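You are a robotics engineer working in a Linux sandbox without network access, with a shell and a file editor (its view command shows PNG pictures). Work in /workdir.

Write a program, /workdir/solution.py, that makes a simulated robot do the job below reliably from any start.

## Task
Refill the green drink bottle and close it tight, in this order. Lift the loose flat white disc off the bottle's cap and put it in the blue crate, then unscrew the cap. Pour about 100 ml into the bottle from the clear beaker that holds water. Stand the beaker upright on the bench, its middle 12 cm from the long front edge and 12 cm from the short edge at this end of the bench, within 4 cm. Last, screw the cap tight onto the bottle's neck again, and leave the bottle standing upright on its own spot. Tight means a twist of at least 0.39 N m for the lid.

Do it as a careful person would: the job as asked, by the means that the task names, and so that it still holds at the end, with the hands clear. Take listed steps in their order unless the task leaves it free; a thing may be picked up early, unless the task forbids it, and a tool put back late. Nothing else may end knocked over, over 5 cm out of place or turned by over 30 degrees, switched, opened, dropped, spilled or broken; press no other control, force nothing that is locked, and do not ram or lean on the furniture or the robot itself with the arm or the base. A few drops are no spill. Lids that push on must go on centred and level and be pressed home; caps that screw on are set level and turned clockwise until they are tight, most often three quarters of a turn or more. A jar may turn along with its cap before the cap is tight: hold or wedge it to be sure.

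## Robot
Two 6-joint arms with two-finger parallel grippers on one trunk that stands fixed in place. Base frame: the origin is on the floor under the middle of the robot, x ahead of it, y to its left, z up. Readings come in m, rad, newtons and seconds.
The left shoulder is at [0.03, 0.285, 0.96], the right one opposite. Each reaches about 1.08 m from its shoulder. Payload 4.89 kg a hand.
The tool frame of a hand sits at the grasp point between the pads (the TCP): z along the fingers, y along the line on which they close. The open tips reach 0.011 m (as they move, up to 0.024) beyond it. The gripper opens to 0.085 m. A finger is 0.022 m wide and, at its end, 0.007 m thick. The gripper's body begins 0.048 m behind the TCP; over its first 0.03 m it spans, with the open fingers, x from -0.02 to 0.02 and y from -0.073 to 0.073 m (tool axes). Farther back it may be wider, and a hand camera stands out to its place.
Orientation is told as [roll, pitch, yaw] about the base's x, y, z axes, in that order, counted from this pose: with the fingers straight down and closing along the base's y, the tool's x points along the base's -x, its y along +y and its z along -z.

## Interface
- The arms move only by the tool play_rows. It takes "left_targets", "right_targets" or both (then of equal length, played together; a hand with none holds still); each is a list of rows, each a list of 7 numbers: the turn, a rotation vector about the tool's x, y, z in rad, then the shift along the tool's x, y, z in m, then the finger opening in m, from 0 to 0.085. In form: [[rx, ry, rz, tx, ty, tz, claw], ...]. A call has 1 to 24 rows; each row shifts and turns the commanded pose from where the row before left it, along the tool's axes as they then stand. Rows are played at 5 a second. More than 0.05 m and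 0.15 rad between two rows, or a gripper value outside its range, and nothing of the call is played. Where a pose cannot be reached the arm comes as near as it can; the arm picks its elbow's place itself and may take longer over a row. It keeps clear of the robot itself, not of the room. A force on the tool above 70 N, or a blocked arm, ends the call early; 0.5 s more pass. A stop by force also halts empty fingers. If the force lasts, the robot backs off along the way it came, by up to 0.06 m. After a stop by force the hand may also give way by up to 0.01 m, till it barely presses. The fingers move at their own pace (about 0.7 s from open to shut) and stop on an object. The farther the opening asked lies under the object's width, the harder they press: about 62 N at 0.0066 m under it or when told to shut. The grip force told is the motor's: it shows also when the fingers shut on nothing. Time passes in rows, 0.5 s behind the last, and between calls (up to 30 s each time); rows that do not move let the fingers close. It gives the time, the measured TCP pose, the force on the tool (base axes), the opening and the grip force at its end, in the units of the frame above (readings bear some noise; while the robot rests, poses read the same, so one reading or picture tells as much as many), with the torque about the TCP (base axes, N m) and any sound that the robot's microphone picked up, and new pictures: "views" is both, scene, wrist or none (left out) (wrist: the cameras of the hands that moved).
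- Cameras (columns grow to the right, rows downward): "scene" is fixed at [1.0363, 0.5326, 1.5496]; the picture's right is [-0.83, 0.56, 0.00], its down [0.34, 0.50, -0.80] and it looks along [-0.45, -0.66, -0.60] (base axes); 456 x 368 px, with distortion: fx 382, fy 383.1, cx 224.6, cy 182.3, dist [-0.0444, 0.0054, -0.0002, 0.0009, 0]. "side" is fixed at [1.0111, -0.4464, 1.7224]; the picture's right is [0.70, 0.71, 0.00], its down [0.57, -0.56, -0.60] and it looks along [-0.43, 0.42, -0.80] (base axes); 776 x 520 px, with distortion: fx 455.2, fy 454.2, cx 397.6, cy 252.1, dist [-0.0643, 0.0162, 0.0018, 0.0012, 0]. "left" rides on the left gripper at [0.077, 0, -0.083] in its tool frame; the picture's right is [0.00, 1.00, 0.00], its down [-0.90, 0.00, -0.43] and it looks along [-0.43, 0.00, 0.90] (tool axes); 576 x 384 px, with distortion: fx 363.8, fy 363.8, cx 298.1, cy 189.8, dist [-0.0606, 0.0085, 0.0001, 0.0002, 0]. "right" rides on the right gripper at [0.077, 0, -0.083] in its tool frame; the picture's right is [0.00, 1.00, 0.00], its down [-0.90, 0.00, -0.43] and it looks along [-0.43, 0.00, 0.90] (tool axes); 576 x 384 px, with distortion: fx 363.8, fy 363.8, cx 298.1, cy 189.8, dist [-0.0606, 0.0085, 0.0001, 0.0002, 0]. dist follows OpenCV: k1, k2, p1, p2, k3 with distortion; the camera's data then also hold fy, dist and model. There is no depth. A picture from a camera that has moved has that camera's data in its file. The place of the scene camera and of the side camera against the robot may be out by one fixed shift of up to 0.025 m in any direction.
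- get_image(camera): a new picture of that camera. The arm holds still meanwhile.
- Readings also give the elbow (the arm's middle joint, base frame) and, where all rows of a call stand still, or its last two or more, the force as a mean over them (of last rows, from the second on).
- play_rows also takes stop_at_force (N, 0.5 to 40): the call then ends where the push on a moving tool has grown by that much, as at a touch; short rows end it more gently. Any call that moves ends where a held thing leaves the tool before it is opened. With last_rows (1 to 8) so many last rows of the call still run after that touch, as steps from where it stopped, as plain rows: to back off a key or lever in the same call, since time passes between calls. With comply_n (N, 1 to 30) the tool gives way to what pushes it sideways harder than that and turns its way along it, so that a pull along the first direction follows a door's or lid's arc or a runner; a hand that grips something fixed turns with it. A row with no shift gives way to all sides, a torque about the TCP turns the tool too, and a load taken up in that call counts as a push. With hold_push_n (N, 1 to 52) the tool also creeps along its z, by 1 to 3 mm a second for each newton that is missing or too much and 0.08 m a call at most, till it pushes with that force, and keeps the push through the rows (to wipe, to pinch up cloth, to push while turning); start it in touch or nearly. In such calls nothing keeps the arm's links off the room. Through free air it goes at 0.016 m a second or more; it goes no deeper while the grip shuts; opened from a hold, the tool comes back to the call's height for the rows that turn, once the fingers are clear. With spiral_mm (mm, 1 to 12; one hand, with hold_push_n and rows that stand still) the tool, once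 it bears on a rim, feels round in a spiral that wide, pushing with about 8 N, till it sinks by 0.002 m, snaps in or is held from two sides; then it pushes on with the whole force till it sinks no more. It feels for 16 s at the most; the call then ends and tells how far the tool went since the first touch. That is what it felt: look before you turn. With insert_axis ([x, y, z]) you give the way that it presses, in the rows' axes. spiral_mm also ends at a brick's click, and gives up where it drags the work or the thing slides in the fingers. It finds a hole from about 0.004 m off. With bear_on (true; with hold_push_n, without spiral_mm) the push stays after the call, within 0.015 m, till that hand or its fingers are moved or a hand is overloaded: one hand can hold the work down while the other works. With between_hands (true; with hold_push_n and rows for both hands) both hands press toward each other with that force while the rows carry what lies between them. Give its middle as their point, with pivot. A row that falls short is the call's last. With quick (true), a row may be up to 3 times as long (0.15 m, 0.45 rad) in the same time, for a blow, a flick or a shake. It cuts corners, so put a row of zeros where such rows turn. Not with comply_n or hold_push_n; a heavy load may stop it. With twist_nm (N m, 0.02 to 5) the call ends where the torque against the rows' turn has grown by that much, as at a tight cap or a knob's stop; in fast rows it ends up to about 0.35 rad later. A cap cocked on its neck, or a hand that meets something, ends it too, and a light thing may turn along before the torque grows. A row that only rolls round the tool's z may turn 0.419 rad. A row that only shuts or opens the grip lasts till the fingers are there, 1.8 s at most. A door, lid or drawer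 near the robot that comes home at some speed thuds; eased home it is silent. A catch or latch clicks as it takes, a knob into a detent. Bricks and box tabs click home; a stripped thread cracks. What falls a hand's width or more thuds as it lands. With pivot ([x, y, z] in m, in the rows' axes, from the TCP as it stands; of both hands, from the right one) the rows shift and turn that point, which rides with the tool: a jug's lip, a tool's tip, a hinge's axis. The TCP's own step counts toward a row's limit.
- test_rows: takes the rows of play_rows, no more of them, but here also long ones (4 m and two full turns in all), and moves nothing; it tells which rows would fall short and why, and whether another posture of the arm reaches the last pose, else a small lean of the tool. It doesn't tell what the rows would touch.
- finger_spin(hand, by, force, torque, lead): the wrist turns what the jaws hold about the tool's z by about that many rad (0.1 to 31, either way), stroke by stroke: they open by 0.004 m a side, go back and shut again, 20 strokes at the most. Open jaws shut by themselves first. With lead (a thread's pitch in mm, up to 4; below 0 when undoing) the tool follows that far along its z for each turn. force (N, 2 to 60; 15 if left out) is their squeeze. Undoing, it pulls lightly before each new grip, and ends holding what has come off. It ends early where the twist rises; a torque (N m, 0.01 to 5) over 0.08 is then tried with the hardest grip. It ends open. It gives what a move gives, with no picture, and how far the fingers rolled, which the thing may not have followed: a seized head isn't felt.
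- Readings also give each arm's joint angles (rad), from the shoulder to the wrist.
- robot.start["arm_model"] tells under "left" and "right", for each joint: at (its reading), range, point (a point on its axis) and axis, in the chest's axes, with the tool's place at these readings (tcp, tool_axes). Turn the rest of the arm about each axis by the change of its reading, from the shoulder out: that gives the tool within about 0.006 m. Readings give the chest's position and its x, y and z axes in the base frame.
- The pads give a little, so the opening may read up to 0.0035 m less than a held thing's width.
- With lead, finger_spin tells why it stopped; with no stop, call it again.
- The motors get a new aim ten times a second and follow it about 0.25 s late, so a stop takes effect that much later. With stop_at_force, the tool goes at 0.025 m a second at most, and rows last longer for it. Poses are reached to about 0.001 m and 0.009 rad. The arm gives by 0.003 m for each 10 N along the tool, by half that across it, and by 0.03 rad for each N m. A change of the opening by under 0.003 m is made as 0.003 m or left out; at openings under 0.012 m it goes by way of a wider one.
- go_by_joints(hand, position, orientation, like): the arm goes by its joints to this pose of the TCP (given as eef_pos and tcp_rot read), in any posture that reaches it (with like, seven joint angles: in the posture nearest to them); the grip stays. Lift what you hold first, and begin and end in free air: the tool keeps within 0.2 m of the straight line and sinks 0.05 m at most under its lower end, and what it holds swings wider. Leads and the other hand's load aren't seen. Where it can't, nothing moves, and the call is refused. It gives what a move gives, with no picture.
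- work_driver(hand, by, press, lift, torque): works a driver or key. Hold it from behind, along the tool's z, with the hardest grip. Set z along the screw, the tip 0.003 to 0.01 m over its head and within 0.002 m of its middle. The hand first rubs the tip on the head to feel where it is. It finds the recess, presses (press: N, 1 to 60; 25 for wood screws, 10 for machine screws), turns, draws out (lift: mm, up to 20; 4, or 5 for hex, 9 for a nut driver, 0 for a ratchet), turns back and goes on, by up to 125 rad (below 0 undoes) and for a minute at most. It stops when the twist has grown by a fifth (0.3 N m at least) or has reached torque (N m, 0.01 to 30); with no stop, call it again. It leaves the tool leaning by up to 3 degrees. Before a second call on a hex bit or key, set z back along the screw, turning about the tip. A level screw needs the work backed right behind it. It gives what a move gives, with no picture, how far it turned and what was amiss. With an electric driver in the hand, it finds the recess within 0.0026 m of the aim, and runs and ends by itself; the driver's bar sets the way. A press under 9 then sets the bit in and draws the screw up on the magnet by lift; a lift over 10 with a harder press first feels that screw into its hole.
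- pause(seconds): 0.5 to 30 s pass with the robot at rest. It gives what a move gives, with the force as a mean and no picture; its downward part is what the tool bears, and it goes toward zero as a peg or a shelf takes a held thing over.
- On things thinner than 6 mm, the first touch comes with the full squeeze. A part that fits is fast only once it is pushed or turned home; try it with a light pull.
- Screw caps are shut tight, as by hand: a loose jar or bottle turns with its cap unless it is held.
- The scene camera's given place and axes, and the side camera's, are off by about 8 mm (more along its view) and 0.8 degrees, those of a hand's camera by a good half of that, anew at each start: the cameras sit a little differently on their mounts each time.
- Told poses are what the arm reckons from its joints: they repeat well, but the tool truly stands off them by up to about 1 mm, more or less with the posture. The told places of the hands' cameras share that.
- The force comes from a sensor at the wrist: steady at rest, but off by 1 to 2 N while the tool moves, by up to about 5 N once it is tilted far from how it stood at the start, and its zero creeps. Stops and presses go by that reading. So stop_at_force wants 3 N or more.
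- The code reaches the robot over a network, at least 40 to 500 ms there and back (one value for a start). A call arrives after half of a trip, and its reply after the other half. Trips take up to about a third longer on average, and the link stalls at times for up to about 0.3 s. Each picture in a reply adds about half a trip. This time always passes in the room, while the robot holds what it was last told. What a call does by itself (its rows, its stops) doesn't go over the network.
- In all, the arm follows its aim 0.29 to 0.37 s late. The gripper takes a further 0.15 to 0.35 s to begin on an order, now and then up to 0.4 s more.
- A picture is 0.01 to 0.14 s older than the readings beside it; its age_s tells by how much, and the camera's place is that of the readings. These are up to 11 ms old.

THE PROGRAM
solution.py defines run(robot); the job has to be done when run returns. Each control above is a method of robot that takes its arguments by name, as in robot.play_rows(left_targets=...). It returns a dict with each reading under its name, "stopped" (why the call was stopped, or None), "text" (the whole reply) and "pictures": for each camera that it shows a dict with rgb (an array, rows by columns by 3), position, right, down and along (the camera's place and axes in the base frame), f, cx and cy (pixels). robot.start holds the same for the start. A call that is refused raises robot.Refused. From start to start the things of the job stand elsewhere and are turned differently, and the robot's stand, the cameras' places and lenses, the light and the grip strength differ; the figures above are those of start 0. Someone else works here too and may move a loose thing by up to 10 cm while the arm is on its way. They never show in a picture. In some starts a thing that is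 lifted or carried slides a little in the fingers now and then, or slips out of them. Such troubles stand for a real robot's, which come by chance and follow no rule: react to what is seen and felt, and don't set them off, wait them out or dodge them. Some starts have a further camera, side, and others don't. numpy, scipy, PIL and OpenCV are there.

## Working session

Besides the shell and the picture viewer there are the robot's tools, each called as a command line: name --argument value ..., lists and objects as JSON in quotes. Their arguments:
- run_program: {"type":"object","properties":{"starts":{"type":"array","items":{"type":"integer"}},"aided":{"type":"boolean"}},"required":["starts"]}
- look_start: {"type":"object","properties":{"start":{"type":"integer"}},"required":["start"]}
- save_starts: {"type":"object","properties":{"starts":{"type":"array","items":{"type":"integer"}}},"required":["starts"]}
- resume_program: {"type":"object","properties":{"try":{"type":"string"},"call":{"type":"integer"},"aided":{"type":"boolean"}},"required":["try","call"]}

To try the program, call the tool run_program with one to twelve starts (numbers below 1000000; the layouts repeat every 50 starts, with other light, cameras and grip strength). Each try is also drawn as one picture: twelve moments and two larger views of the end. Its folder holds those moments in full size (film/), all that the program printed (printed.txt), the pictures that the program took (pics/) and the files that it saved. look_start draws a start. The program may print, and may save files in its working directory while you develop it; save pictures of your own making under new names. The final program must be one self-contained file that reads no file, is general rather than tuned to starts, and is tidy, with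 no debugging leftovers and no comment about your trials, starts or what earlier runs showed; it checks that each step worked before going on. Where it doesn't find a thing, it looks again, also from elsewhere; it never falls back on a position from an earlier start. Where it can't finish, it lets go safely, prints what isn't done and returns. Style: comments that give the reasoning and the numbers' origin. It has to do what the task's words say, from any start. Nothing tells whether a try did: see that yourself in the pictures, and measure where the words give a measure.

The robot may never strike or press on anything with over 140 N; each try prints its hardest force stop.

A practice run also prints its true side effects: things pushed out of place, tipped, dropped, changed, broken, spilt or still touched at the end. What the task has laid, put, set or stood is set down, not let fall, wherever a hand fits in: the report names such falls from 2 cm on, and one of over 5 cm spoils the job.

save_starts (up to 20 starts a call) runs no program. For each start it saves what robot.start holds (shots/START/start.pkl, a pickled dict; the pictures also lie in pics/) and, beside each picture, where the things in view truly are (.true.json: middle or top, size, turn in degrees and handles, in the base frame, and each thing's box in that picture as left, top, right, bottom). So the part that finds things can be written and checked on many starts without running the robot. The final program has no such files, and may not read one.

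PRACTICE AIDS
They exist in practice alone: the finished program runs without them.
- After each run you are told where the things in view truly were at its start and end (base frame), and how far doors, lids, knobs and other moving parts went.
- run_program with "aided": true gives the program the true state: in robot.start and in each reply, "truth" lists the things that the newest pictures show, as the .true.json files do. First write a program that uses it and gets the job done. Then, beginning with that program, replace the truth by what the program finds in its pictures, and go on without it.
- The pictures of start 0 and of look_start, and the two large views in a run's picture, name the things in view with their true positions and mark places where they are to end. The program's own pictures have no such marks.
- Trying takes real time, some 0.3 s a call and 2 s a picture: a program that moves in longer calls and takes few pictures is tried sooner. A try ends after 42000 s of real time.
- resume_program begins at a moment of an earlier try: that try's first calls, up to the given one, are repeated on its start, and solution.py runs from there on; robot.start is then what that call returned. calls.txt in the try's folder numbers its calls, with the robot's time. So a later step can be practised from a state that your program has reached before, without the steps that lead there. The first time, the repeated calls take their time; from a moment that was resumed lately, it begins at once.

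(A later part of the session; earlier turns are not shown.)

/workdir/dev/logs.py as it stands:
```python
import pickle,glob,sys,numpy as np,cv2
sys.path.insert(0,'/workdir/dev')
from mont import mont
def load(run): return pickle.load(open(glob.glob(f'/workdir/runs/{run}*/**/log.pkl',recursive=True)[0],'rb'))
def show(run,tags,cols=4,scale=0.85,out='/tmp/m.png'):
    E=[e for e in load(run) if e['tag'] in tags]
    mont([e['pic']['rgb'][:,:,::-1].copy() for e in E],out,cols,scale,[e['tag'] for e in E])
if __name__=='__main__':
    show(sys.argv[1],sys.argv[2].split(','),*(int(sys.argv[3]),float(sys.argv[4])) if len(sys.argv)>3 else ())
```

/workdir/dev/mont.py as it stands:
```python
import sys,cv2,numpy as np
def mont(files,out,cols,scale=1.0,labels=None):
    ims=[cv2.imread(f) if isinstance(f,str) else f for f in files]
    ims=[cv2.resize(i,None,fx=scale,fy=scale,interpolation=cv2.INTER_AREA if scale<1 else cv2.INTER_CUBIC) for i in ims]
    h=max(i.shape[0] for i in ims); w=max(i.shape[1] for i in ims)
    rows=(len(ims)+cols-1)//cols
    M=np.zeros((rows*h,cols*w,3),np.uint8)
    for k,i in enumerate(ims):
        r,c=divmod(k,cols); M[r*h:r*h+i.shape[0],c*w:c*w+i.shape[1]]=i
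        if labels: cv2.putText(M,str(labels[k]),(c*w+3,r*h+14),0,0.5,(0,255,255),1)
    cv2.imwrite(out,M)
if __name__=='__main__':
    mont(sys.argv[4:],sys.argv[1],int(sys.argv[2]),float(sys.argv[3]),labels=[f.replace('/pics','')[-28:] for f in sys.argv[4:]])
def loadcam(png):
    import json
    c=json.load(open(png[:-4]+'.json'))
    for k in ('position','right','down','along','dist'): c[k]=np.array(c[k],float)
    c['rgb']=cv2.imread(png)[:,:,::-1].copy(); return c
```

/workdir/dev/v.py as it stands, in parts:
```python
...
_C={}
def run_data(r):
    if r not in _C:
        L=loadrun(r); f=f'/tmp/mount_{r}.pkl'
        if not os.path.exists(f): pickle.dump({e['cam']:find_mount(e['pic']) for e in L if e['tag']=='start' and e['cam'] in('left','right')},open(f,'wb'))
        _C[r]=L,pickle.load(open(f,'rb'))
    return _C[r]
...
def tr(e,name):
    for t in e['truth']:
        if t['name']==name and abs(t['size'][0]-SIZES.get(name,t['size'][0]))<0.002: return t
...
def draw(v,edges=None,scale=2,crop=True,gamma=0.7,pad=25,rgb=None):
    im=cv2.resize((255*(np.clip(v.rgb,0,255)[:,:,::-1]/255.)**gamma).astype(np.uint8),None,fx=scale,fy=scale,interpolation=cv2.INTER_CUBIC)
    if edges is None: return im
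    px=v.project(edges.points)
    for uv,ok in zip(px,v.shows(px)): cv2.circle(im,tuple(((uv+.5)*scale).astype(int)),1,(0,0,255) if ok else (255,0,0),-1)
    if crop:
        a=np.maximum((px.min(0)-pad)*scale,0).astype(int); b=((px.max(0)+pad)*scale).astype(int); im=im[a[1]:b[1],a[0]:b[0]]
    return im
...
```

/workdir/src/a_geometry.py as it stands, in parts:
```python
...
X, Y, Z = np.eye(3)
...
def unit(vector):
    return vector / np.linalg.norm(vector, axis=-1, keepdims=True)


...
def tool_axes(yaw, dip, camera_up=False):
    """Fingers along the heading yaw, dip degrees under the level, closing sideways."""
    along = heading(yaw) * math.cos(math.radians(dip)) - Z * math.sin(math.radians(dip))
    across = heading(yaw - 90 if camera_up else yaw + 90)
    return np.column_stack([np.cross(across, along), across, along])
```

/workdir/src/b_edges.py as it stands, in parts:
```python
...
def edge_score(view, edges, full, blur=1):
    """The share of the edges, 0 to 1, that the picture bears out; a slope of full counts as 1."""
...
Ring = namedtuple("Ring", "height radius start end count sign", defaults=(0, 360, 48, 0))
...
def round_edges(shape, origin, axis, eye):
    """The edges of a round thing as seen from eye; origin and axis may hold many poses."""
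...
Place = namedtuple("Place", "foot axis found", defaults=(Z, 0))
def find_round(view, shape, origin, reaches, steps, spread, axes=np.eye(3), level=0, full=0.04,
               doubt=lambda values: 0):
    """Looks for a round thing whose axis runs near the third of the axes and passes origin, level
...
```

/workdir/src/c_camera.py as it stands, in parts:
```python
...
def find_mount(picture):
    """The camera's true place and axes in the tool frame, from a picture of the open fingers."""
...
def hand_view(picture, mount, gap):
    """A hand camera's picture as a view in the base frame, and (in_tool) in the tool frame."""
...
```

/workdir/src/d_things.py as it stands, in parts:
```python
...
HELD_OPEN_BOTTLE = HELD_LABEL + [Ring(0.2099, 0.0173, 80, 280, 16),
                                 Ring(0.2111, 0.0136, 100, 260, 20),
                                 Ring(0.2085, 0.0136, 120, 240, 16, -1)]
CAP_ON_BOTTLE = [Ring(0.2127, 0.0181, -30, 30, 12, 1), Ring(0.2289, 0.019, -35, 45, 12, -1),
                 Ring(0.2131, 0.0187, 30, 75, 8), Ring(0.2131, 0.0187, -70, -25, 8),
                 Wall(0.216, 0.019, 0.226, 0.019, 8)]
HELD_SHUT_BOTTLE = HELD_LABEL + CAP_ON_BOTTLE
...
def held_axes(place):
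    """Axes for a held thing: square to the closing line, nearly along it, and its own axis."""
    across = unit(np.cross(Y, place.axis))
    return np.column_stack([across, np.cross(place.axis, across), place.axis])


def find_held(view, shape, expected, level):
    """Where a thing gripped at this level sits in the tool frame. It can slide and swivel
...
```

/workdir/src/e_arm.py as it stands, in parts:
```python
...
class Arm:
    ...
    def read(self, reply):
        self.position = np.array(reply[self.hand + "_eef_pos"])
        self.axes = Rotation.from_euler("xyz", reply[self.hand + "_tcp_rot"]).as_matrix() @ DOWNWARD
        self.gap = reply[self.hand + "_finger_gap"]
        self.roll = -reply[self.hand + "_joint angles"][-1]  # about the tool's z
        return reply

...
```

run_program --starts '[140,142,145,146,147,148,149]'

```text
start 140: the program ran to its end; ended at 354 s after 189 calls; force stops 0; side effects: none; picture: runs/034_start140/film.png
truly, at the start (base frame, m): plastic lid middle [0.96, -0.065, 1.014], turned -90.0 degrees; sample crate middle [0.711, -0.086, 0.83], turned 33.0 degrees; drink bottle middle [0.96, -0.065, 0.892], turned -35.0 degrees; beaker middle [0.817, 0.246, 0.841], turned 97.0 degrees; lab bench middle [1.027, -1.565, 0.39], turned -90.0 degrees
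truly, at the end (base frame, m): plastic lid middle [0.766, -0.119, 0.789], turned -81.0 degrees; sample crate middle [0.711, -0.086, 0.83], turned 33.0 degrees; drink bottle middle [0.961, -0.066, 0.892], turned -37.0 degrees; beaker middle [0.671, 0.195, 0.841], turned 97.0 degrees; lab bench middle [1.027, -1.565, 0.39], turned -90.0 degrees; lid middle [0.961, -0.066, 1.0], turned -8.0 degrees; sample bag middle [0.657, -0.032, 0.845], turned 123.0 degrees; sample bag middle [0.623, -0.046, 0.848], turned 123.0 degrees; sample bag middle [0.615, -0.059, 0.845], turned 123.0 degrees; sample bag middle [0.673, -0.014, 0.837], turned 123.0 degrees; sample bag middle [0.683, 0.0, 0.84], turned 123.0 degrees; sample bag middle [0.639, -0.029, 0.841], turned 123.0 degrees; sample bag middle [0.713, 0.004, 0.832], turned 123.0 degrees; silica gel packet middle [0.904, -0.362, 0.783], turned -84.0 degrees; test order form middle [0.824, -0.41, 0.78], its own corners [[0.793, -0.514, 0.78], [0.912, -0.473, 0.78], [0.854, -0.307, 0.78], [0.736, -0.347, 0.78]], 100% lying open; lid middle [1.102, -0.247, 0.86], turned -90.0 degrees

start 142: the program ran to its end; ended at 389 s after 188 calls; force stops 0; side effects: none; picture: runs/034_start142/film.png
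truly, at the start (base frame, m): plastic lid middle [0.91, -0.064, 1.014], turned -90.0 degrees; sample crate middle [0.609, -0.043, 0.83], turned 175.0 degrees; drink bottle middle [0.91, -0.064, 0.892], turned -35.0 degrees; beaker middle [0.776, 0.24, 0.841], turned -106.0 degrees; lab bench middle [0.977, -1.565, 0.39], turned -90.0 degrees
truly, at the end (base frame, m): plastic lid middle [0.644, 0.011, 0.789], turned -118.0 degrees; sample crate middle [0.609, -0.043, 0.83], turned 175.0 degrees; drink bottle middle [0.911, -0.065, 0.892], turned -37.0 degrees; beaker middle [0.617, 0.194, 0.841], turned -105.0 degrees; lab bench middle [0.977, -1.565, 0.39], turned -90.0 degrees; lid middle [0.911, -0.065, 1.0], turned -8.0 degrees; sample bag middle [0.669, -0.123, 0.845], turned -95.0 degrees; sample bag middle [0.655, -0.128, 0.848], turned -95.0 degrees; sample bag middle [0.632, -0.132, 0.841], turned -95.0 degrees; sample bag middle [0.619, -0.119, 0.845], turned -95.0 degrees; sample bag middle [0.596, -0.123, 0.837], turned -95.0 degrees; sample bag middle [0.583, -0.128, 0.842], turned -95.0 degrees; sample bag middle [0.561, -0.114, 0.836], turned -95.0 degrees; silica gel packet middle [0.854, -0.362, 0.783], turned -84.0 degrees; test order form middle [0.774, -0.41, 0.78], its own corners [[0.744, -0.514, 0.78], [0.862, -0.473, 0.78], [0.804, -0.306, 0.78], [0.686, -0.347, 0.78]], 100% lying open; lid middle [1.052, -0.247, 0.86], turned -90.0 degrees

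start 145: the program ran to its end; ended at 379 s after 194 calls; force stops 0; side effects: none; picture: runs/034_start145/film.png
truly, at the start (base frame, m): plastic lid middle [0.86, -0.065, 1.014], turned -90.0 degrees; sample crate middle [0.626, -0.134, 0.83], turned 174.0 degrees; drink bottle middle [0.86, -0.065, 0.892], turned -35.0 degrees; beaker middle [0.687, 0.154, 0.841], turned -139.0 degrees; lab bench middle [0.927, -1.565, 0.39], turned -90.0 degrees
truly, at the end (base frame, m): plastic lid middle [0.659, -0.081, 0.789], turned -122.0 degrees; sample crate middle [0.626, -0.134, 0.83], turned 174.0 degrees; drink bottle middle [0.862, -0.066, 0.892], turned -40.0 degrees; beaker middle [0.57, 0.197, 0.841], turned -140.0 degrees; lab bench middle [0.927, -1.565, 0.39], turned -90.0 degrees; lid middle [0.862, -0.066, 1.0], turned -1.0 degrees; sample bag middle [0.67, -0.22, 0.848], turned -96.0 degrees; sample bag middle [0.685, -0.215, 0.845], turned -96.0 degrees; sample bag middle [0.635, -0.21, 0.845], turned -96.0 degrees; sample bag middle [0.647, -0.224, 0.841], turned -96.0 degrees; sample bag middle [0.611, -0.214, 0.837], turned -96.0 degrees; sample bag middle [0.599, -0.219, 0.842], turned -96.0 degrees; sample bag middle [0.577, -0.205, 0.836], turned -96.0 degrees; silica gel packet middle [0.804, -0.362, 0.783], turned -84.0 degrees; test order form middle [0.724, -0.41, 0.78], its own corners [[0.693, -0.514, 0.78], [0.812, -0.473, 0.78], [0.754, -0.307, 0.78], [0.636, -0.347, 0.78]], 100% lying open; lid middle [1.002, -0.247, 0.86], turned -90.0 degrees

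start 146: the program ran to its end; ended at 390 s after 193 calls; force stops 0; side effects: none; picture: runs/034_start146/film.png
truly, at the start (base frame, m): plastic lid middle [0.96, -0.064, 1.014], turned -90.0 degrees; sample crate middle [0.698, -0.127, 0.83], turned -99.0 degrees; drink bottle middle [0.96, -0.064, 0.892], turned -35.0 degrees; beaker middle [0.727, 0.096, 0.841], turned 10.0 degrees; lab bench middle [1.027, -1.565, 0.39], turned -90.0 degrees
truly, at the end (base frame, m): plastic lid middle [0.645, -0.086, 0.789], turned -36.0 degrees; sample crate middle [0.698, -0.127, 0.83], turned -99.0 degrees; drink bottle middle [0.959, -0.063, 0.892], turned -40.0 degrees; beaker middle [0.668, 0.197, 0.841], turned 14.0 degrees; lab bench middle [1.027, -1.565, 0.39], turned -90.0 degrees; lid middle [0.959, -0.063, 1.0], turned -10.0 degrees; sample bag middle [0.781, -0.16, 0.842], turned -9.0 degrees; sample bag middle [0.775, -0.123, 0.845], turned -9.0 degrees; sample bag middle [0.777, -0.147, 0.837], turned -9.0 degrees; sample bag middle [0.765, -0.18, 0.836], turned -9.0 degrees; sample bag middle [0.789, -0.112, 0.841], turned -9.0 degrees; sample bag middle [0.786, -0.088, 0.848], turned -9.0 degrees; sample bag middle [0.783, -0.073, 0.845], turned -9.0 degrees; silica gel packet middle [0.904, -0.362, 0.783], turned -84.0 degrees; test order form middle [0.824, -0.41, 0.78], its own corners [[0.794, -0.514, 0.78], [0.912, -0.473, 0.78], [0.854, -0.306, 0.78], [0.736, -0.347, 0.78]], 100% lying open; lid middle [1.102, -0.247, 0.86], turned -90.0 degrees

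start 147: the program ran to its end; ended at 398 s after 230 calls; force stops 0; side effects: none; picture: runs/034_start147/film.png
truly, at the start (base frame, m): plastic lid middle [0.96, -0.064, 1.014], turned -90.0 degrees; sample crate middle [0.771, -0.075, 0.83], turned 180.0 degrees; drink bottle middle [0.96, -0.064, 0.892], turned -35.0 degrees; beaker middle [0.789, 0.235, 0.841], turned 116.0 degrees; lab bench middle [1.027, -1.565, 0.39], turned -90.0 degrees
truly, at the end (base frame, m): plastic lid middle [0.803, -0.018, 0.789], turned -117.0 degrees; sample crate middle [0.771, -0.075, 0.83], turned 180.0 degrees; drink bottle middle [0.995, -0.046, 0.892], turned -41.0 degrees; beaker middle [0.669, 0.197, 0.841], turned 116.0 degrees; lab bench middle [1.027, -1.565, 0.39], turned -90.0 degrees; sample bag middle [0.721, -0.15, 0.846], turned -90.0 degrees; sample bag middle [0.729, -0.163, 0.837], turned -90.0 degrees; sample bag middle [0.769, -0.151, 0.839], turned -90.0 degrees; sample bag middle [0.784, -0.164, 0.836], turned -90.0 degrees; sample bag middle [0.809, -0.157, 0.841], turned -90.0 degrees; sample bag middle [0.742, -0.157, 0.832], turned -90.0 degrees; sample bag middle [0.828, -0.15, 0.84], turned -90.0 degrees; lid middle [0.995, -0.046, 1.0], turned -7.0 degrees; test order form middle [0.824, -0.41, 0.78], its own corners [[0.794, -0.514, 0.78], [0.912, -0.473, 0.78], [0.854, -0.306, 0.78], [0.736, -0.347, 0.78]], 100% lying open; silica gel packet middle [0.904, -0.362, 0.783], turned -84.0 degrees; sample bag middle [0.711, -0.445, 0.783], turned 2.0 degrees
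Stopped: the upright bottle on its spot is nowhere to be seen.
Not done: stand the bottle on its spot.

start 148: the program ran to its end; ended at 386 s after 185 calls; force stops 0; side effects: none; picture: runs/034_start148/film.png
truly, at the start (base frame, m): plastic lid middle [0.91, -0.114, 1.014], turned -90.0 degrees; sample crate middle [0.636, -0.174, 0.83], turned -109.0 degrees; drink bottle middle [0.91, -0.114, 0.892], turned -35.0 degrees; beaker middle [0.697, 0.157, 0.841], turned 22.0 degrees; lab bench middle [0.977, -1.615, 0.39], turned -90.0 degrees
truly, at the end (base frame, m): plastic lid middle [0.589, -0.126, 0.789], turned -43.0 degrees; sample crate middle [0.636, -0.174, 0.83], turned -109.0 degrees; drink bottle middle [0.909, -0.114, 0.892], turned -38.0 degrees; beaker middle [0.62, 0.145, 0.841], turned 22.0 degrees; lab bench middle [0.977, -1.615, 0.39], turned -90.0 degrees; lid middle [0.909, -0.114, 1.0], turned 79.0 degrees; sample bag middle [0.712, -0.22, 0.842], turned -19.0 degrees; sample bag middle [0.712, -0.182, 0.845], turned -19.0 degrees; sample bag middle [0.73, -0.15, 0.848], turned -19.0 degrees; sample bag middle [0.71, -0.207, 0.837], turned -19.0 degrees; sample bag middle [0.728, -0.174, 0.841], turned -19.0 degrees; sample bag middle [0.694, -0.237, 0.836], turned -19.0 degrees; sample bag middle [0.728, -0.135, 0.845], turned -19.0 degrees; silica gel packet middle [0.854, -0.412, 0.783], turned -84.0 degrees; test order form middle [0.774, -0.46, 0.78], its own corners [[0.744, -0.564, 0.78], [0.862, -0.523, 0.78], [0.804, -0.356, 0.78], [0.686, -0.397, 0.78]], 100% lying open; lid middle [1.052, -0.297, 0.86], turned -90.0 degrees

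start 149: the program ran to its end; ended at 349 s after 194 calls; force stops 0; side effects: none; picture: runs/034_start149/film.png
truly, at the start (base frame, m): plastic lid middle [0.91, -0.114, 1.014], turned -90.0 degrees; sample crate middle [0.665, -0.182, 0.83], turned 175.0 degrees; drink bottle middle [0.91, -0.114, 0.892], turned -35.0 degrees; beaker middle [0.56, 0.045, 0.841], turned 7.0 degrees; lab bench middle [0.977, -1.615, 0.39], turned -90.0 degrees; sample bag middle [0.617, -0.253, 0.836], turned -95.0 degrees; sample bag middle [0.639, -0.267, 0.842], turned -95.0 degrees
truly, at the end (base frame, m): plastic lid middle [0.694, -0.124, 0.789], turned -122.0 degrees; sample crate middle [0.665, -0.182, 0.83], turned 175.0 degrees; drink bottle middle [0.914, -0.11, 0.892], turned -40.0 degrees; beaker middle [0.62, 0.147, 0.841], turned -10.0 degrees; lab bench middle [0.977, -1.615, 0.39], turned -90.0 degrees; lid middle [0.914, -0.11, 1.0], turned -15.0 degrees; sample bag middle [0.71, -0.267, 0.848], turned -95.0 degrees; sample bag middle [0.725, -0.263, 0.845], turned -95.0 degrees; sample bag middle [0.675, -0.258, 0.845], turned -95.0 degrees; sample bag middle [0.687, -0.271, 0.841], turned -95.0 degrees; sample bag middle [0.651, -0.262, 0.837], turned -95.0 degrees; sample bag middle [0.639, -0.267, 0.842], turned -95.0 degrees; sample bag middle [0.617, -0.253, 0.836], turned -95.0 degrees; silica gel packet middle [0.854, -0.412, 0.783], turned -84.0 degrees; test order form middle [0.774, -0.46, 0.78], its own corners [[0.744, -0.564, 0.78], [0.862, -0.523, 0.78], [0.804, -0.356, 0.78], [0.686, -0.397, 0.78]], 100% lying open; lid middle [1.052, -0.297, 0.86], turned -90.0 degrees
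```

```bash
cd /workdir; ls runs/034_start147 runs/034_start147/pics | head -120 | tr '\n' ' '; echo; cat runs/034_start147/printed.txt; tail -45 runs/034_start147/calls.txt | cut -c1-220
```

```text
runs/034_start147: calls.txt film film.png pics printed.txt solution.py  runs/034_start147/pics: 000_left.json 000_left.png 000_right.json 000_right.png 000_scene.json 000_scene.png 000_side.json 000_side.png 002_right.json 002_right.png 006_left.json 006_left.png 008_left.json 008_left.png 012_right.json 012_right.png 015_right.json 015_right.png 017_right.json 017_right.png 027_right.json 027_right.png 040_right.json 040_right.png 047_right.json 047_right.png 050_right.json 050_right.png 052_right.json 052_right.png 066_right.json 066_right.png 069_right.json 069_right.png 070_right.json 070_right.png 073_left.json 073_left.png 104_left.json 104_left.png 107_left.json 107_left.png 116_left.json 116_left.png 119_left.json 119_left.png 122_left.json 122_left.png 127_left.json 127_left.png 136_left.json 136_left.png 139_left.json 139_left.png 143_right.json 143_right.png 145_right.json 145_right.png 149_left.json 149_left.png 164_left.json 164_left.png 165_left.json 165_left.png 168_left.json 168_left.png 175_left.json 175_left.png 179_left.json 179_left.png 181_left.json 181_left.png 183_left.json 183_left.png 186_left.json 186_left.png 196_right.json 196_right.png 199_right.json 199_right.png 202_left.json 202_left.png 225_right.json 225_right.png 232_right.json 232_right.png 234_right.json 234_right.png 236_right.json 236_right.png 239_right.json 239_right.png 241_right.json 241_right.png 243_right.json 243_right.png 245_right.json 245_right.png 247_right.json 247_right.png 250_right.json 250_right.png 252_right.json 252_right.png 260_right.json 260_right.png 262_right.json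 262_right.png 
Stopped: the upright bottle on its spot is nowhere to be seen.
Not done: stand the bottle on its spot.
185 339.8 s play_rows
186 343.0 s play_rows
187 343.1 s get_image
188 344.0 s test_rows
189 348.1 s play_rows
190 348.3 s test_rows
191 350.1 s play_rows
192 351.5 s play_rows
193 351.7 s get_image
194 353.8 s play_rows
195 353.9 s get_image
196 356.1 s play_rows
197 356.2 s get_image
198 358.0 s play_rows
199 359.0 s play_rows
200 359.2 s get_image
201 360.9 s play_rows
202 361.1 s get_image
203 363.2 s play_rows
204 363.4 s get_image
205 365.1 s play_rows
206 365.3 s get_image
207 367.4 s play_rows
208 367.6 s get_image
209 369.4 s play_rows
210 369.6 s get_image
211 371.8 s play_rows
212 371.9 s get_image
213 373.6 s play_rows
214 374.7 s play_rows
215 377.4 s play_rows
216 379.0 s play_rows
217 380.7 s play_rows
218 382.9 s play_rows
219 384.7 s play_rows
220 384.8 s get_image
221 386.9 s play_rows
222 387.0 s get_image
223 388.8 s play_rows
224 390.8 s play_rows
225 392.4 s play_rows
226 393.8 s play_rows
227 395.0 s play_rows
228 396.9 s play_rows
229 398.1 s play_rows
```

View /workdir/runs/034_start147/film.png

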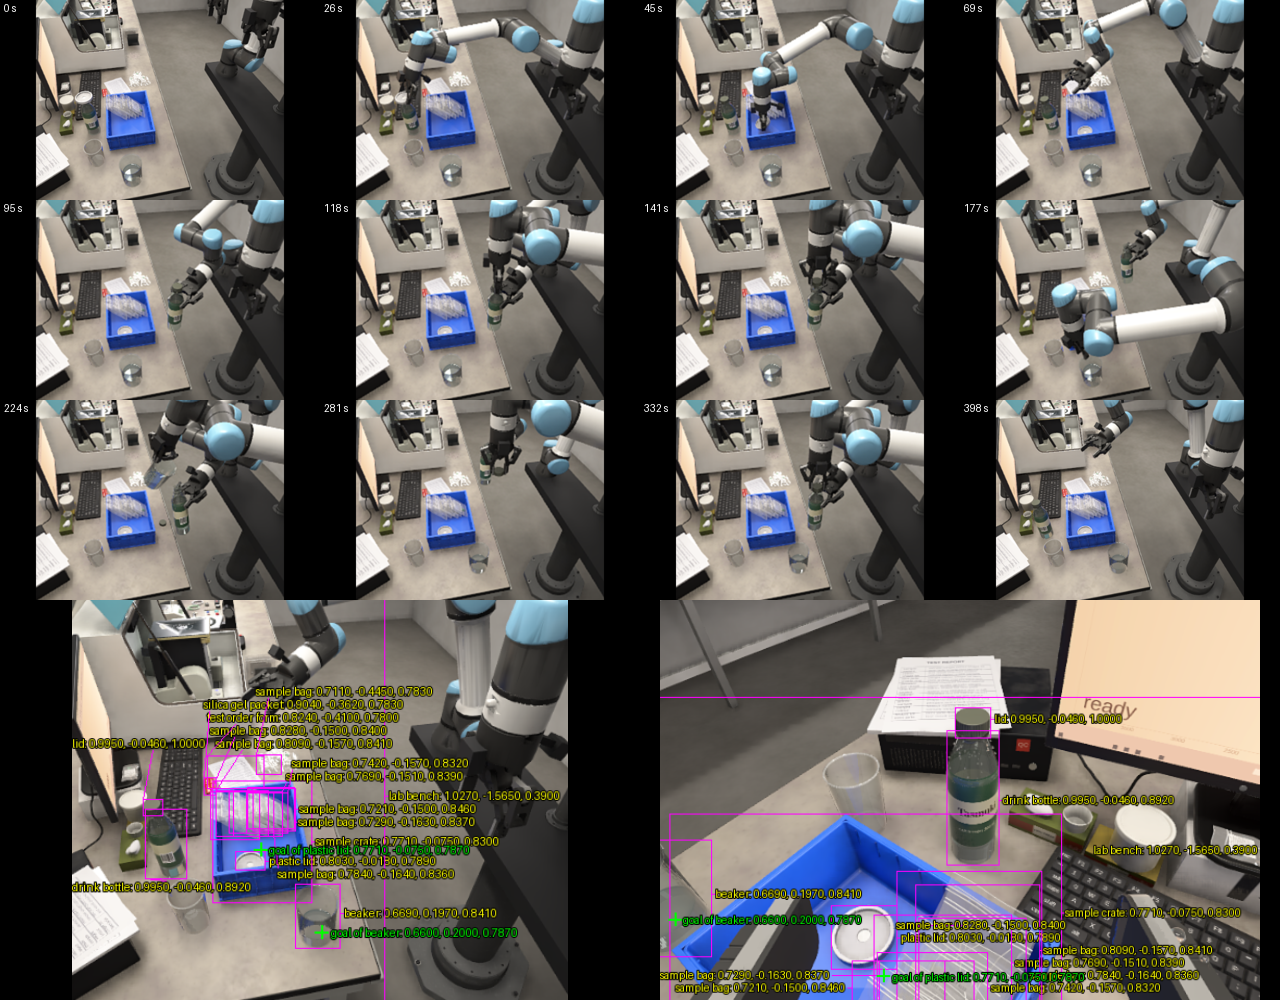

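```bash
cd /workdir; python3 - <<'E'
import cv2,numpy as np,json
ids=['066','143','145','196','199','225','232','234','236','239','241','252']
ims=[]
for i in ids:
    im=cv2.imread(f'runs/034_start147/pics/{i}_right.png'); im=cv2.resize(im,(432,288)); cv2.putText(im,i,(5,20),0,.7,(0,255,255),2); ims.append(im)
cv2.imwrite('/tmp/m.png',np.vstack([np.hstack(ims[k:k+3]) for k in range(0,12,3)]))
print(open('runs/034_start147/pics/232_right.json').read()[:900])
E
cat dev/v.py | head -40
```

```text
{"position": [0.9077, -0.1032, 1.065], "right": [0.57, -0.8216, -0.0049], "down": [-0.5814, -0.3992, -0.7089], "along": [0.5805, 0.407, -0.7053], "f": 363.8, "cx": 298.1, "cy": 189.8, "fy": 363.8, "dist": [-0.0606, 0.0085, 0.0001, 0.0002, 0], "model": "radial", "age_s": 0.053}
import sys,pickle,glob,os,time; sys.path.insert(0,'/workdir/dev')
for f in sorted(glob.glob('/workdir/src/[a-d]_*.py')): exec(compile(open(f).read(),f,'exec'))
from mont import mont
from logs import load
np.set_printoptions(precision=2,suppress=True,linewidth=200)
RUNS=['017_start19','017_start33','017_start44']+[f'018_start{k}' for k in (0,1,2,3,4,5,6,7,8,9,10,12)]
def loadrun(r):
    return pickle.load(open(glob.glob(f'/workdir/runs/{r}/**/log.pkl',recursive=True)[0],'rb'))
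_C={}
def run_data(r):
    if r not in _C:
        L=loadrun(r); f=f'/tmp/mount_{r}.pkl'
        if not os.path.exists(f): pickle.dump({e['cam']:find_mount(e['pic']) for e in L if e['tag']=='start' and e['cam'] in('left','right')},open(f,'wb'))
        _C[r]=L,pickle.load(open(f,'rb'))
    return _C[r]
SIZES={'plastic lid':0.074,'lid':0.038}
def tr(e,name):
    for t in e['truth']:
        if t['name']==name and abs(t['size'][0]-SIZES.get(name,t['size'][0]))<0.002: return t
def views(tags,cam=None,runs=None):
    for r in runs or RUNS:
        L,M=run_data(r)
        for e in L:
            if e['tag'] in tags.split(',') and e['cam'] in M and cam in (None,e['cam']):
                e['run']=r; yield e,hand_view(e['pic'],M[e['cam']],e['gap'])
def draw(v,edges=None,scale=2,crop=True,gamma=0.7,pad=25,rgb=None):
    im=cv2.resize((255*(np.clip(v.rgb,0,255)[:,:,::-1]/255.)**gamma).astype(np.uint8),None,fx=scale,fy=scale,interpolation=cv2.INTER_CUBIC)
    if edges is None: return im
    px=v.project(edges.points)
    for uv,ok in zip(px,v.shows(px)): cv2.circle(im,tuple(((uv+.5)*scale).astype(int)),1,(0,0,255) if ok else (255,0,0),-1)
    if crop:
        a=np.maximum((px.min(0)-pad)*scale,0).astype(int); b=((px.max(0)+pad)*scale).astype(int); im=im[a[1]:b[1],a[0]:b[0]]
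    return im
def ringmap(items,h0,h1,r1,px=0.00025,r0=0.0):
    H=np.arange(h1,h0,-px); Rr=np.arange(r0,r1,px); out=np.zeros((len(H),len(Rr),3))
    for v,o,ax in items:
        for c,arcs in enumerate([[(-40,40)],[(60,120),(-120,-60)],[(140,220)]]):
            e=round_edges([Ring(0,1,a,b,12//len(arcs)) for a,b in arcs],o,ax,v.position); sp=e.points-o
            P=o+H[:,None,None,None]*ax+Rr[None,:,None,None]*sp
            p,n=v.trace(Edges(P,e.tangents,None)); p=p.reshape(len(H),-1,2); n=n.reshape(len(H),-1,2)
```

View /tmp/m.png

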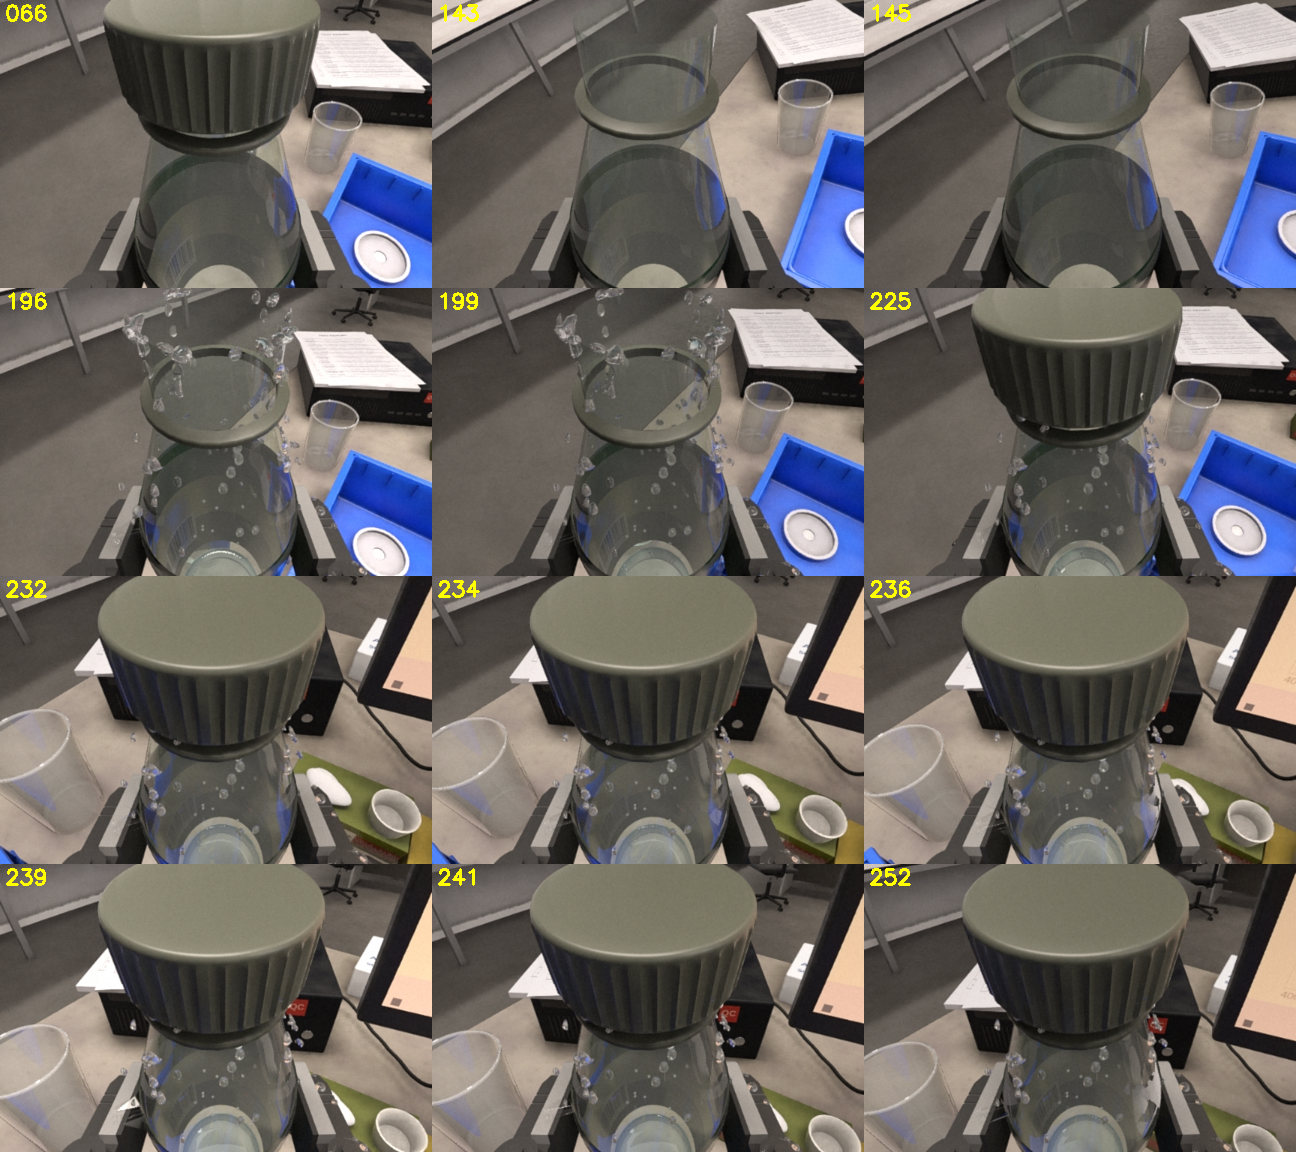

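```bash
cd /workdir; cat > dev/plain.py <<'E'
# pictures of a run without hooks
import json
def pic(run,name):
    p=json.load(open(f'/workdir/runs/{run}/pics/{name}.json')); p['rgb']=cv2.imread(f'/workdir/runs/{run}/pics/{name}.png')[:,:,::-1].copy(); return p
_M={}
def pview(run,name,gap):
    h=name.split('_')[1]
    if (run,h) not in _M: _M[run,h]=find_mount(pic(run,'000_'+h))
    return hand_view(pic(run,name),_M[run,h],gap)
E
cat > /tmp/t.py <<'E'
exec(open('/workdir/dev/v.py').read()); exec(open('/workdir/dev/plain.py').read())
R='034_start147'
BA=tool_axes(35,18,True); along=BA[:,2]
held=Place((-0.142*Z+0.006*along)@BA, Z@BA)
def show(n,p): print(n,'grip pt',(p.foot+0.142*p.axis)*1000,'axis',np.degrees(p.axis),round(p.found,2))
show('exp',held)
for n,sh in [('066',HELD_SHUT_BOTTLE),('069',HELD_SHUT_BOTTLE),('143',HELD_OPEN_BOTTLE),('145',HELD_OPEN_BOTTLE),('196',HELD_OPEN_BOTTLE),('199',HELD_OPEN_BOTTLE),('225',HELD_SHUT_BOTTLE)]:
    held=find_held(pview(R,n+'_right',0.055),sh,held,0.142); show(n,held)
ims=[]
for n in ['232','234','236','239','241']:
    v=pview(R,n+'_right',0.055)
    p=find_held(v,HELD_SHUT_BOTTLE,held,0.142); show(n,p)
    spread = [0.01, 0.0015, 0.02, 0.15, 0.02]
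    q=find_round(v.in_tool,HELD_SHUT_BOTTLE,held.foot+.142*held.axis,[0.014,0,0.03,0.27,0],[0.002,0.002,0.002,0.03,0.02],spread,held_axes(held),.142); show('  wide',q)
    if n in('232','239'):
        for k in (p,q): ims.append(draw(v.in_tool,round_edges(HELD_SHUT_BOTTLE,k.foot,k.axis,v.in_tool.position),scale=1,crop=False))
cv2.imwrite('/tmp/m.png',np.vstack([np.hstack(ims[:2]),np.hstack(ims[2:])]))
E
python3 /tmp/t.py
```

```text
exp grip pt [0. 0. 6.] axis [ 54.49   0.   -17.71] 0
066 grip pt [-3.57  0.05  8.05] axis [ 54.93   0.03 -16.3 ] 0.73
069 grip pt [-3.61  0.1   8.11] axis [ 54.93  -0.01 -16.3 ] 0.74
143 grip pt [-3.77  0.05 11.97] axis [ 55.29   0.09 -15.03] 0.83
145 grip pt [-3.76  0.   11.98] axis [ 55.29   0.14 -15.03] 0.83
196 grip pt [-3.6   0.07 12.75] axis [ 54.01  -0.03 -19.13] 0.67
199 grip pt [-3.64  0.07 12.81] axis [ 54.02  -0.12 -19.09] 0.68
225 grip pt [-3.69  0.02 13.02] axis [ 54.03   0.12 -19.07] 0.62
232 grip pt [-12.32   1.12   3.53] axis [ 55.58  -0.53 -13.91] 0.46
  wide grip pt [-30.13   1.13  22.86] axis [ 56.37  -0.66 -10.25] 0.48
234 grip pt [-13.43  -0.53   4.19] axis [ 55.7    0.33 -13.42] 0.44
  wide grip pt [-17.    -1.25   1.84] axis [56.53  0.1  -9.35] 0.42
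236 grip pt [-12.75  -0.03   4.09] axis [ 55.59   0.19 -13.87] 0.4
  wide grip pt [-16.97  -1.44   1.09] axis [56.58  0.36 -9.04] 0.38
239 grip pt [-15.4    0.25   9.1 ] axis [ 55.83  -0.35 -12.86] 0.49
  wide grip pt [-29.66   0.39  20.47] axis [ 56.17  -0.78 -11.29] 0.5
241 grip pt [-15.53  -0.13   8.49] axis [ 55.93  -0.08 -12.46] 0.53
  wide grip pt [-15.53  -0.13   8.49] axis [ 55.93  -0.08 -12.46] 0.53
```

View /tmp/m.png

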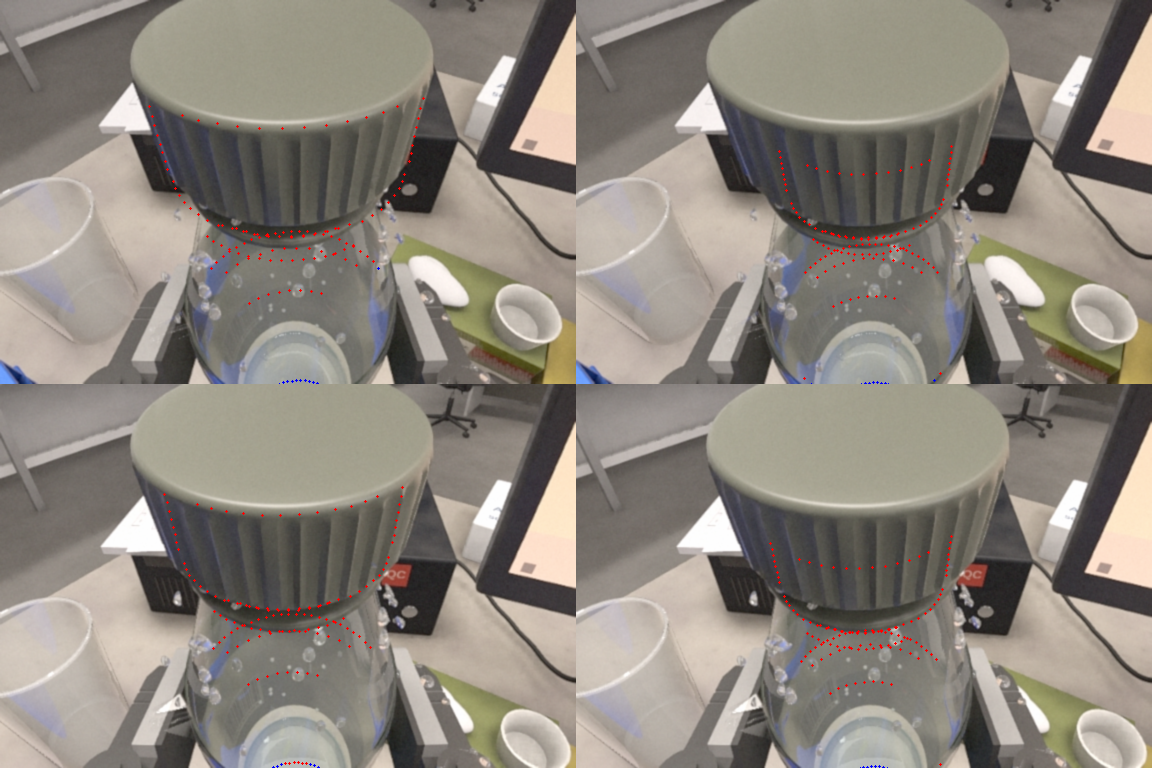

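```bash
cd /workdir; cat > /tmp/t.py <<'E'
exec(open('/workdir/dev/v.py').read()); exec(open('/workdir/dev/plain.py').read())
R='034_start147'
def show(n,p): print(n,'grip pt',(p.foot+0.142*p.axis)*1000,'lean',round(math.degrees(math.atan2(p.axis[2],p.axis[0])),1),round(p.found,2))
ax=unit(np.array([54.03,0,-19.07])); held=Place(np.array([-3.69,0,13.02])/1000-.142*ax,ax); show('before',held)
SH=CAP_ON_BOTTLE+[Ring(0.0503, 0.0303, 130, 230, 24, -1),Ring(0.2074, 0.0177, -45, 35, 16, 1),Ring(0.228,0.0184,90,270,24)]
ims=[]
for n in ['232','239','252']:
    v=pview(R,n+'_right',0.055)
    spread = [0.01, 0.0015, 0.02, 0.15, 0.02]
    q=find_round(v.in_tool,SH,held.foot+.22*held.axis,[0.02,0,0.024,0.33,0],[0.002,0.002,0.002,0.03,0.02],spread,held_axes(held),.22); show('  wide',q)
    e=round_edges(HELD_SHUT_BOTTLE,q.foot,q.axis,v.in_tool.position)
    print(edge_score(v.in_tool,e,0.04,1))
    if n!='239':
      for sh in (SH,HELD_SHUT_BOTTLE): ims.append(draw(v.in_tool,round_edges(sh,q.foot,q.axis,v.in_tool.position),scale=1,crop=False))
cv2.imwrite('/tmp/m.png',np.vstack([np.hstack(ims[:2]),np.hstack(ims[2:])]))
E
python3 /tmp/t.py; cat dev/heldb.py | head -60
```

```text
before grip pt [-3.69  0.   13.02] lean -19.4 0
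  wide grip pt [-3.68  0.76 13.53] lean -24.0 0.56
0.29911563770440114
  wide grip pt [-3.66  0.65 13.65] lean -23.9 0.52
0.2832876937455739
  wide grip pt [-3.52 -0.81 14.26] lean -23.6 0.51
0.31122392444466307
exec(open('/workdir/dev/v.py').read())
RS=[os.path.basename(d) for d in sorted(glob.glob('/workdir/runs/02[1367]_*'))]
DATA=[]
for r in RS:
    L,M=run_data(r)
    for e in L:
        if e['cam']=='left' and e.get('load')=='beaker' and tr(e,'beaker'):
            e['run']=r; DATA.append((e,hand_view(e['pic'],M['left'],e['gap'])))
def bench(fn,show=6):
    E=[];F=[]
    for e,v in DATA:
        pl=fn(v,Place(*e['held'])); E.append((pl.foot+.061*pl.axis-(np.array(tr(e,'beaker')['centre'])-e['p'])@e['R'])*1000); F.append(pl.found)
    E=np.array(E); n=np.linalg.norm(E-np.median(E,0),axis=1)
    print(len(E),'median',np.median(E,0),'sd',E.std(0),'p95',np.percentile(n,95).round(1),'found',np.min(F).round(2),np.mean(F).round(2),[(DATA[k][0]['run'][9:],n[k].round(1)) for k in np.argsort(-n)[:show]])
    return E
```

View /tmp/m.png

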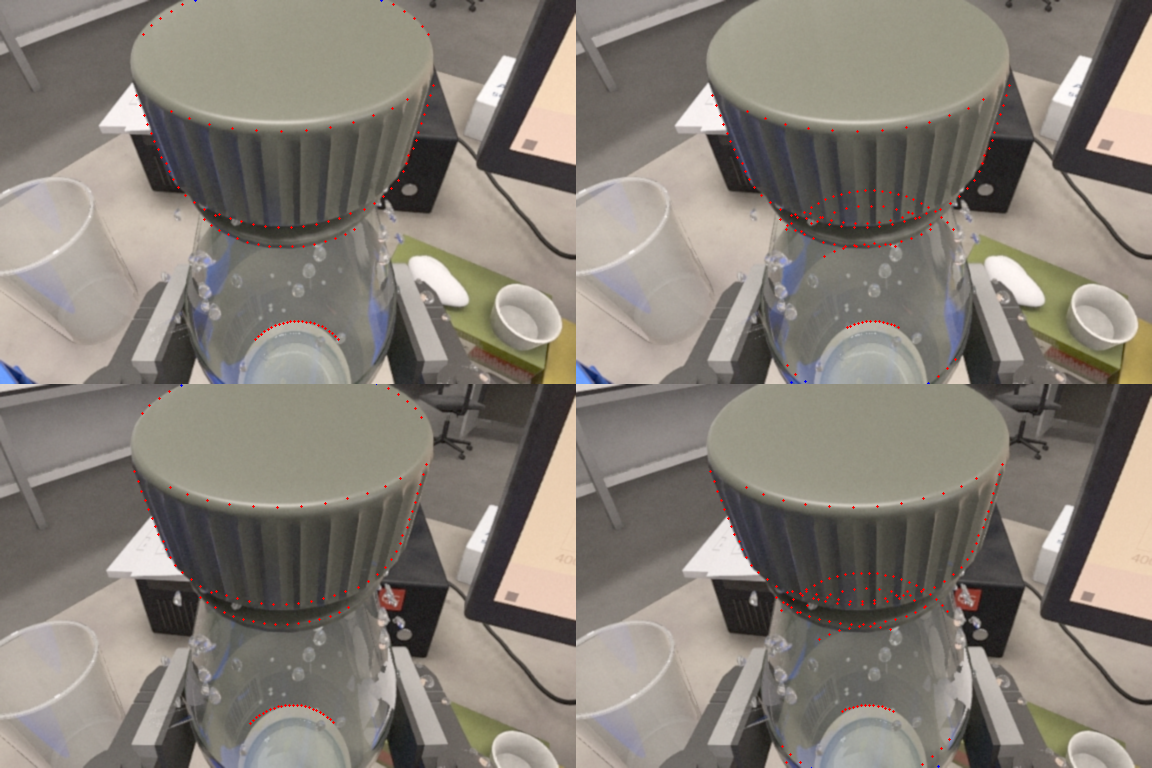

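```bash
cd /workdir; cat > dev/heldbottle.py <<'E'
exec(open('/workdir/dev/v.py').read()); exec(open('/workdir/dev/plain.py').read())
F='/tmp/heldbottle.pkl'
if not os.path.exists(F):
    D=[]
    for d in sorted(glob.glob('/workdir/runs/02[6-9]_*')+glob.glob('/workdir/runs/03[0-3]_*')):
        r=os.path.basename(d)
        try: L,M=run_data(r)
        except Exception: continue
        for e in L:
            if e['cam']=='right' and e.get('load')=='bottle' and tr(e,'drink bottle') and M.get('right') is not None:
                b=np.array(tr(e,'drink bottle')['centre']); l=tr(e,'lid')
                shut=l is not None and abs(np.linalg.norm(np.array(l['centre'])-b)-0.1075)<0.002
                D.append(dict(run=r,tag=e['tag'],pic=e['pic'],M=M['right'],gap=e['gap'],held=e['held'],shut=shut,centre=(b-e['p'])@e['R'],lid=(np.array(l['centre'])-e['p'])@e['R'] if shut else None))
        _C.clear()
    pickle.dump(D,open(F,'wb'))
D=pickle.load(open(F,'rb'))
def lean(a): return math.degrees(math.atan2(a[2],a[0]))
E
cat > /tmp/t.py <<'E'
exec(open('/workdir/dev/heldbottle.py').read())
S=[d for d in D if d['shut']]
print(len(D),len(S))
L=np.array([lean(d['lid']-d['centre']) for d in S]); print(np.sort(L).round(0))
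import collections; print(collections.Counter(d['tag'] for d in S))
print([(d['run'],d['tag'],round(l,1)) for d,l in zip(S,L) if l<-21 or l>-12])
E
python3 /tmp/t.py
```

```text
208 117
[-24. -23. -20. -20. -20. -20. -18. -18. -18. -18. -18. -18. -18. -18. -18. -18. -18. -18. -18. -18. -18. -18. -18. -18. -18. -18. -18. -18. -18. -18. -18. -18. -18. -18. -18. -18. -18. -18. -18.
 -18. -18. -18. -18. -18. -18. -18. -18. -18. -18. -18. -18. -18. -18. -18. -18. -18. -18. -18. -18. -18. -18. -18. -18. -18. -18. -18. -18. -18. -18. -17. -17. -17. -17. -17. -17. -17. -17. -17.
 -17. -17. -17. -17. -17. -17. -17. -17. -17. -17. -17. -17. -17. -17. -17. -17. -17. -17. -17. -17. -17. -17. -17. -17. -15. -14. -14. -14. -14. -13. -13. -13. -13. -11. -11. -10. -10. -10. -10.]
Counter({'unscrew/present_bottle': 38, 'unscrew': 29, 'tighten': 26, 'stand_bottle': 22, 'close_bottle': 2})
[('029_start36', 'stand_bottle', np.float64(-10.6)), ('029_start36', 'stand_bottle', np.float64(-10.1)), ('029_start36', 'stand_bottle', np.float64(-10.5)), ('029_start36', 'stand_bottle', np.float64(-10.4)), ('029_start36', 'stand_bottle', np.float64(-10.4)), ('029_start36', 'stand_bottle', np.float64(-10.1)), ('029_start39', 'stand_bottle', np.float64(-23.7)), ('029_start39', 'stand_bottle', np.float64(-23.3))]
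```

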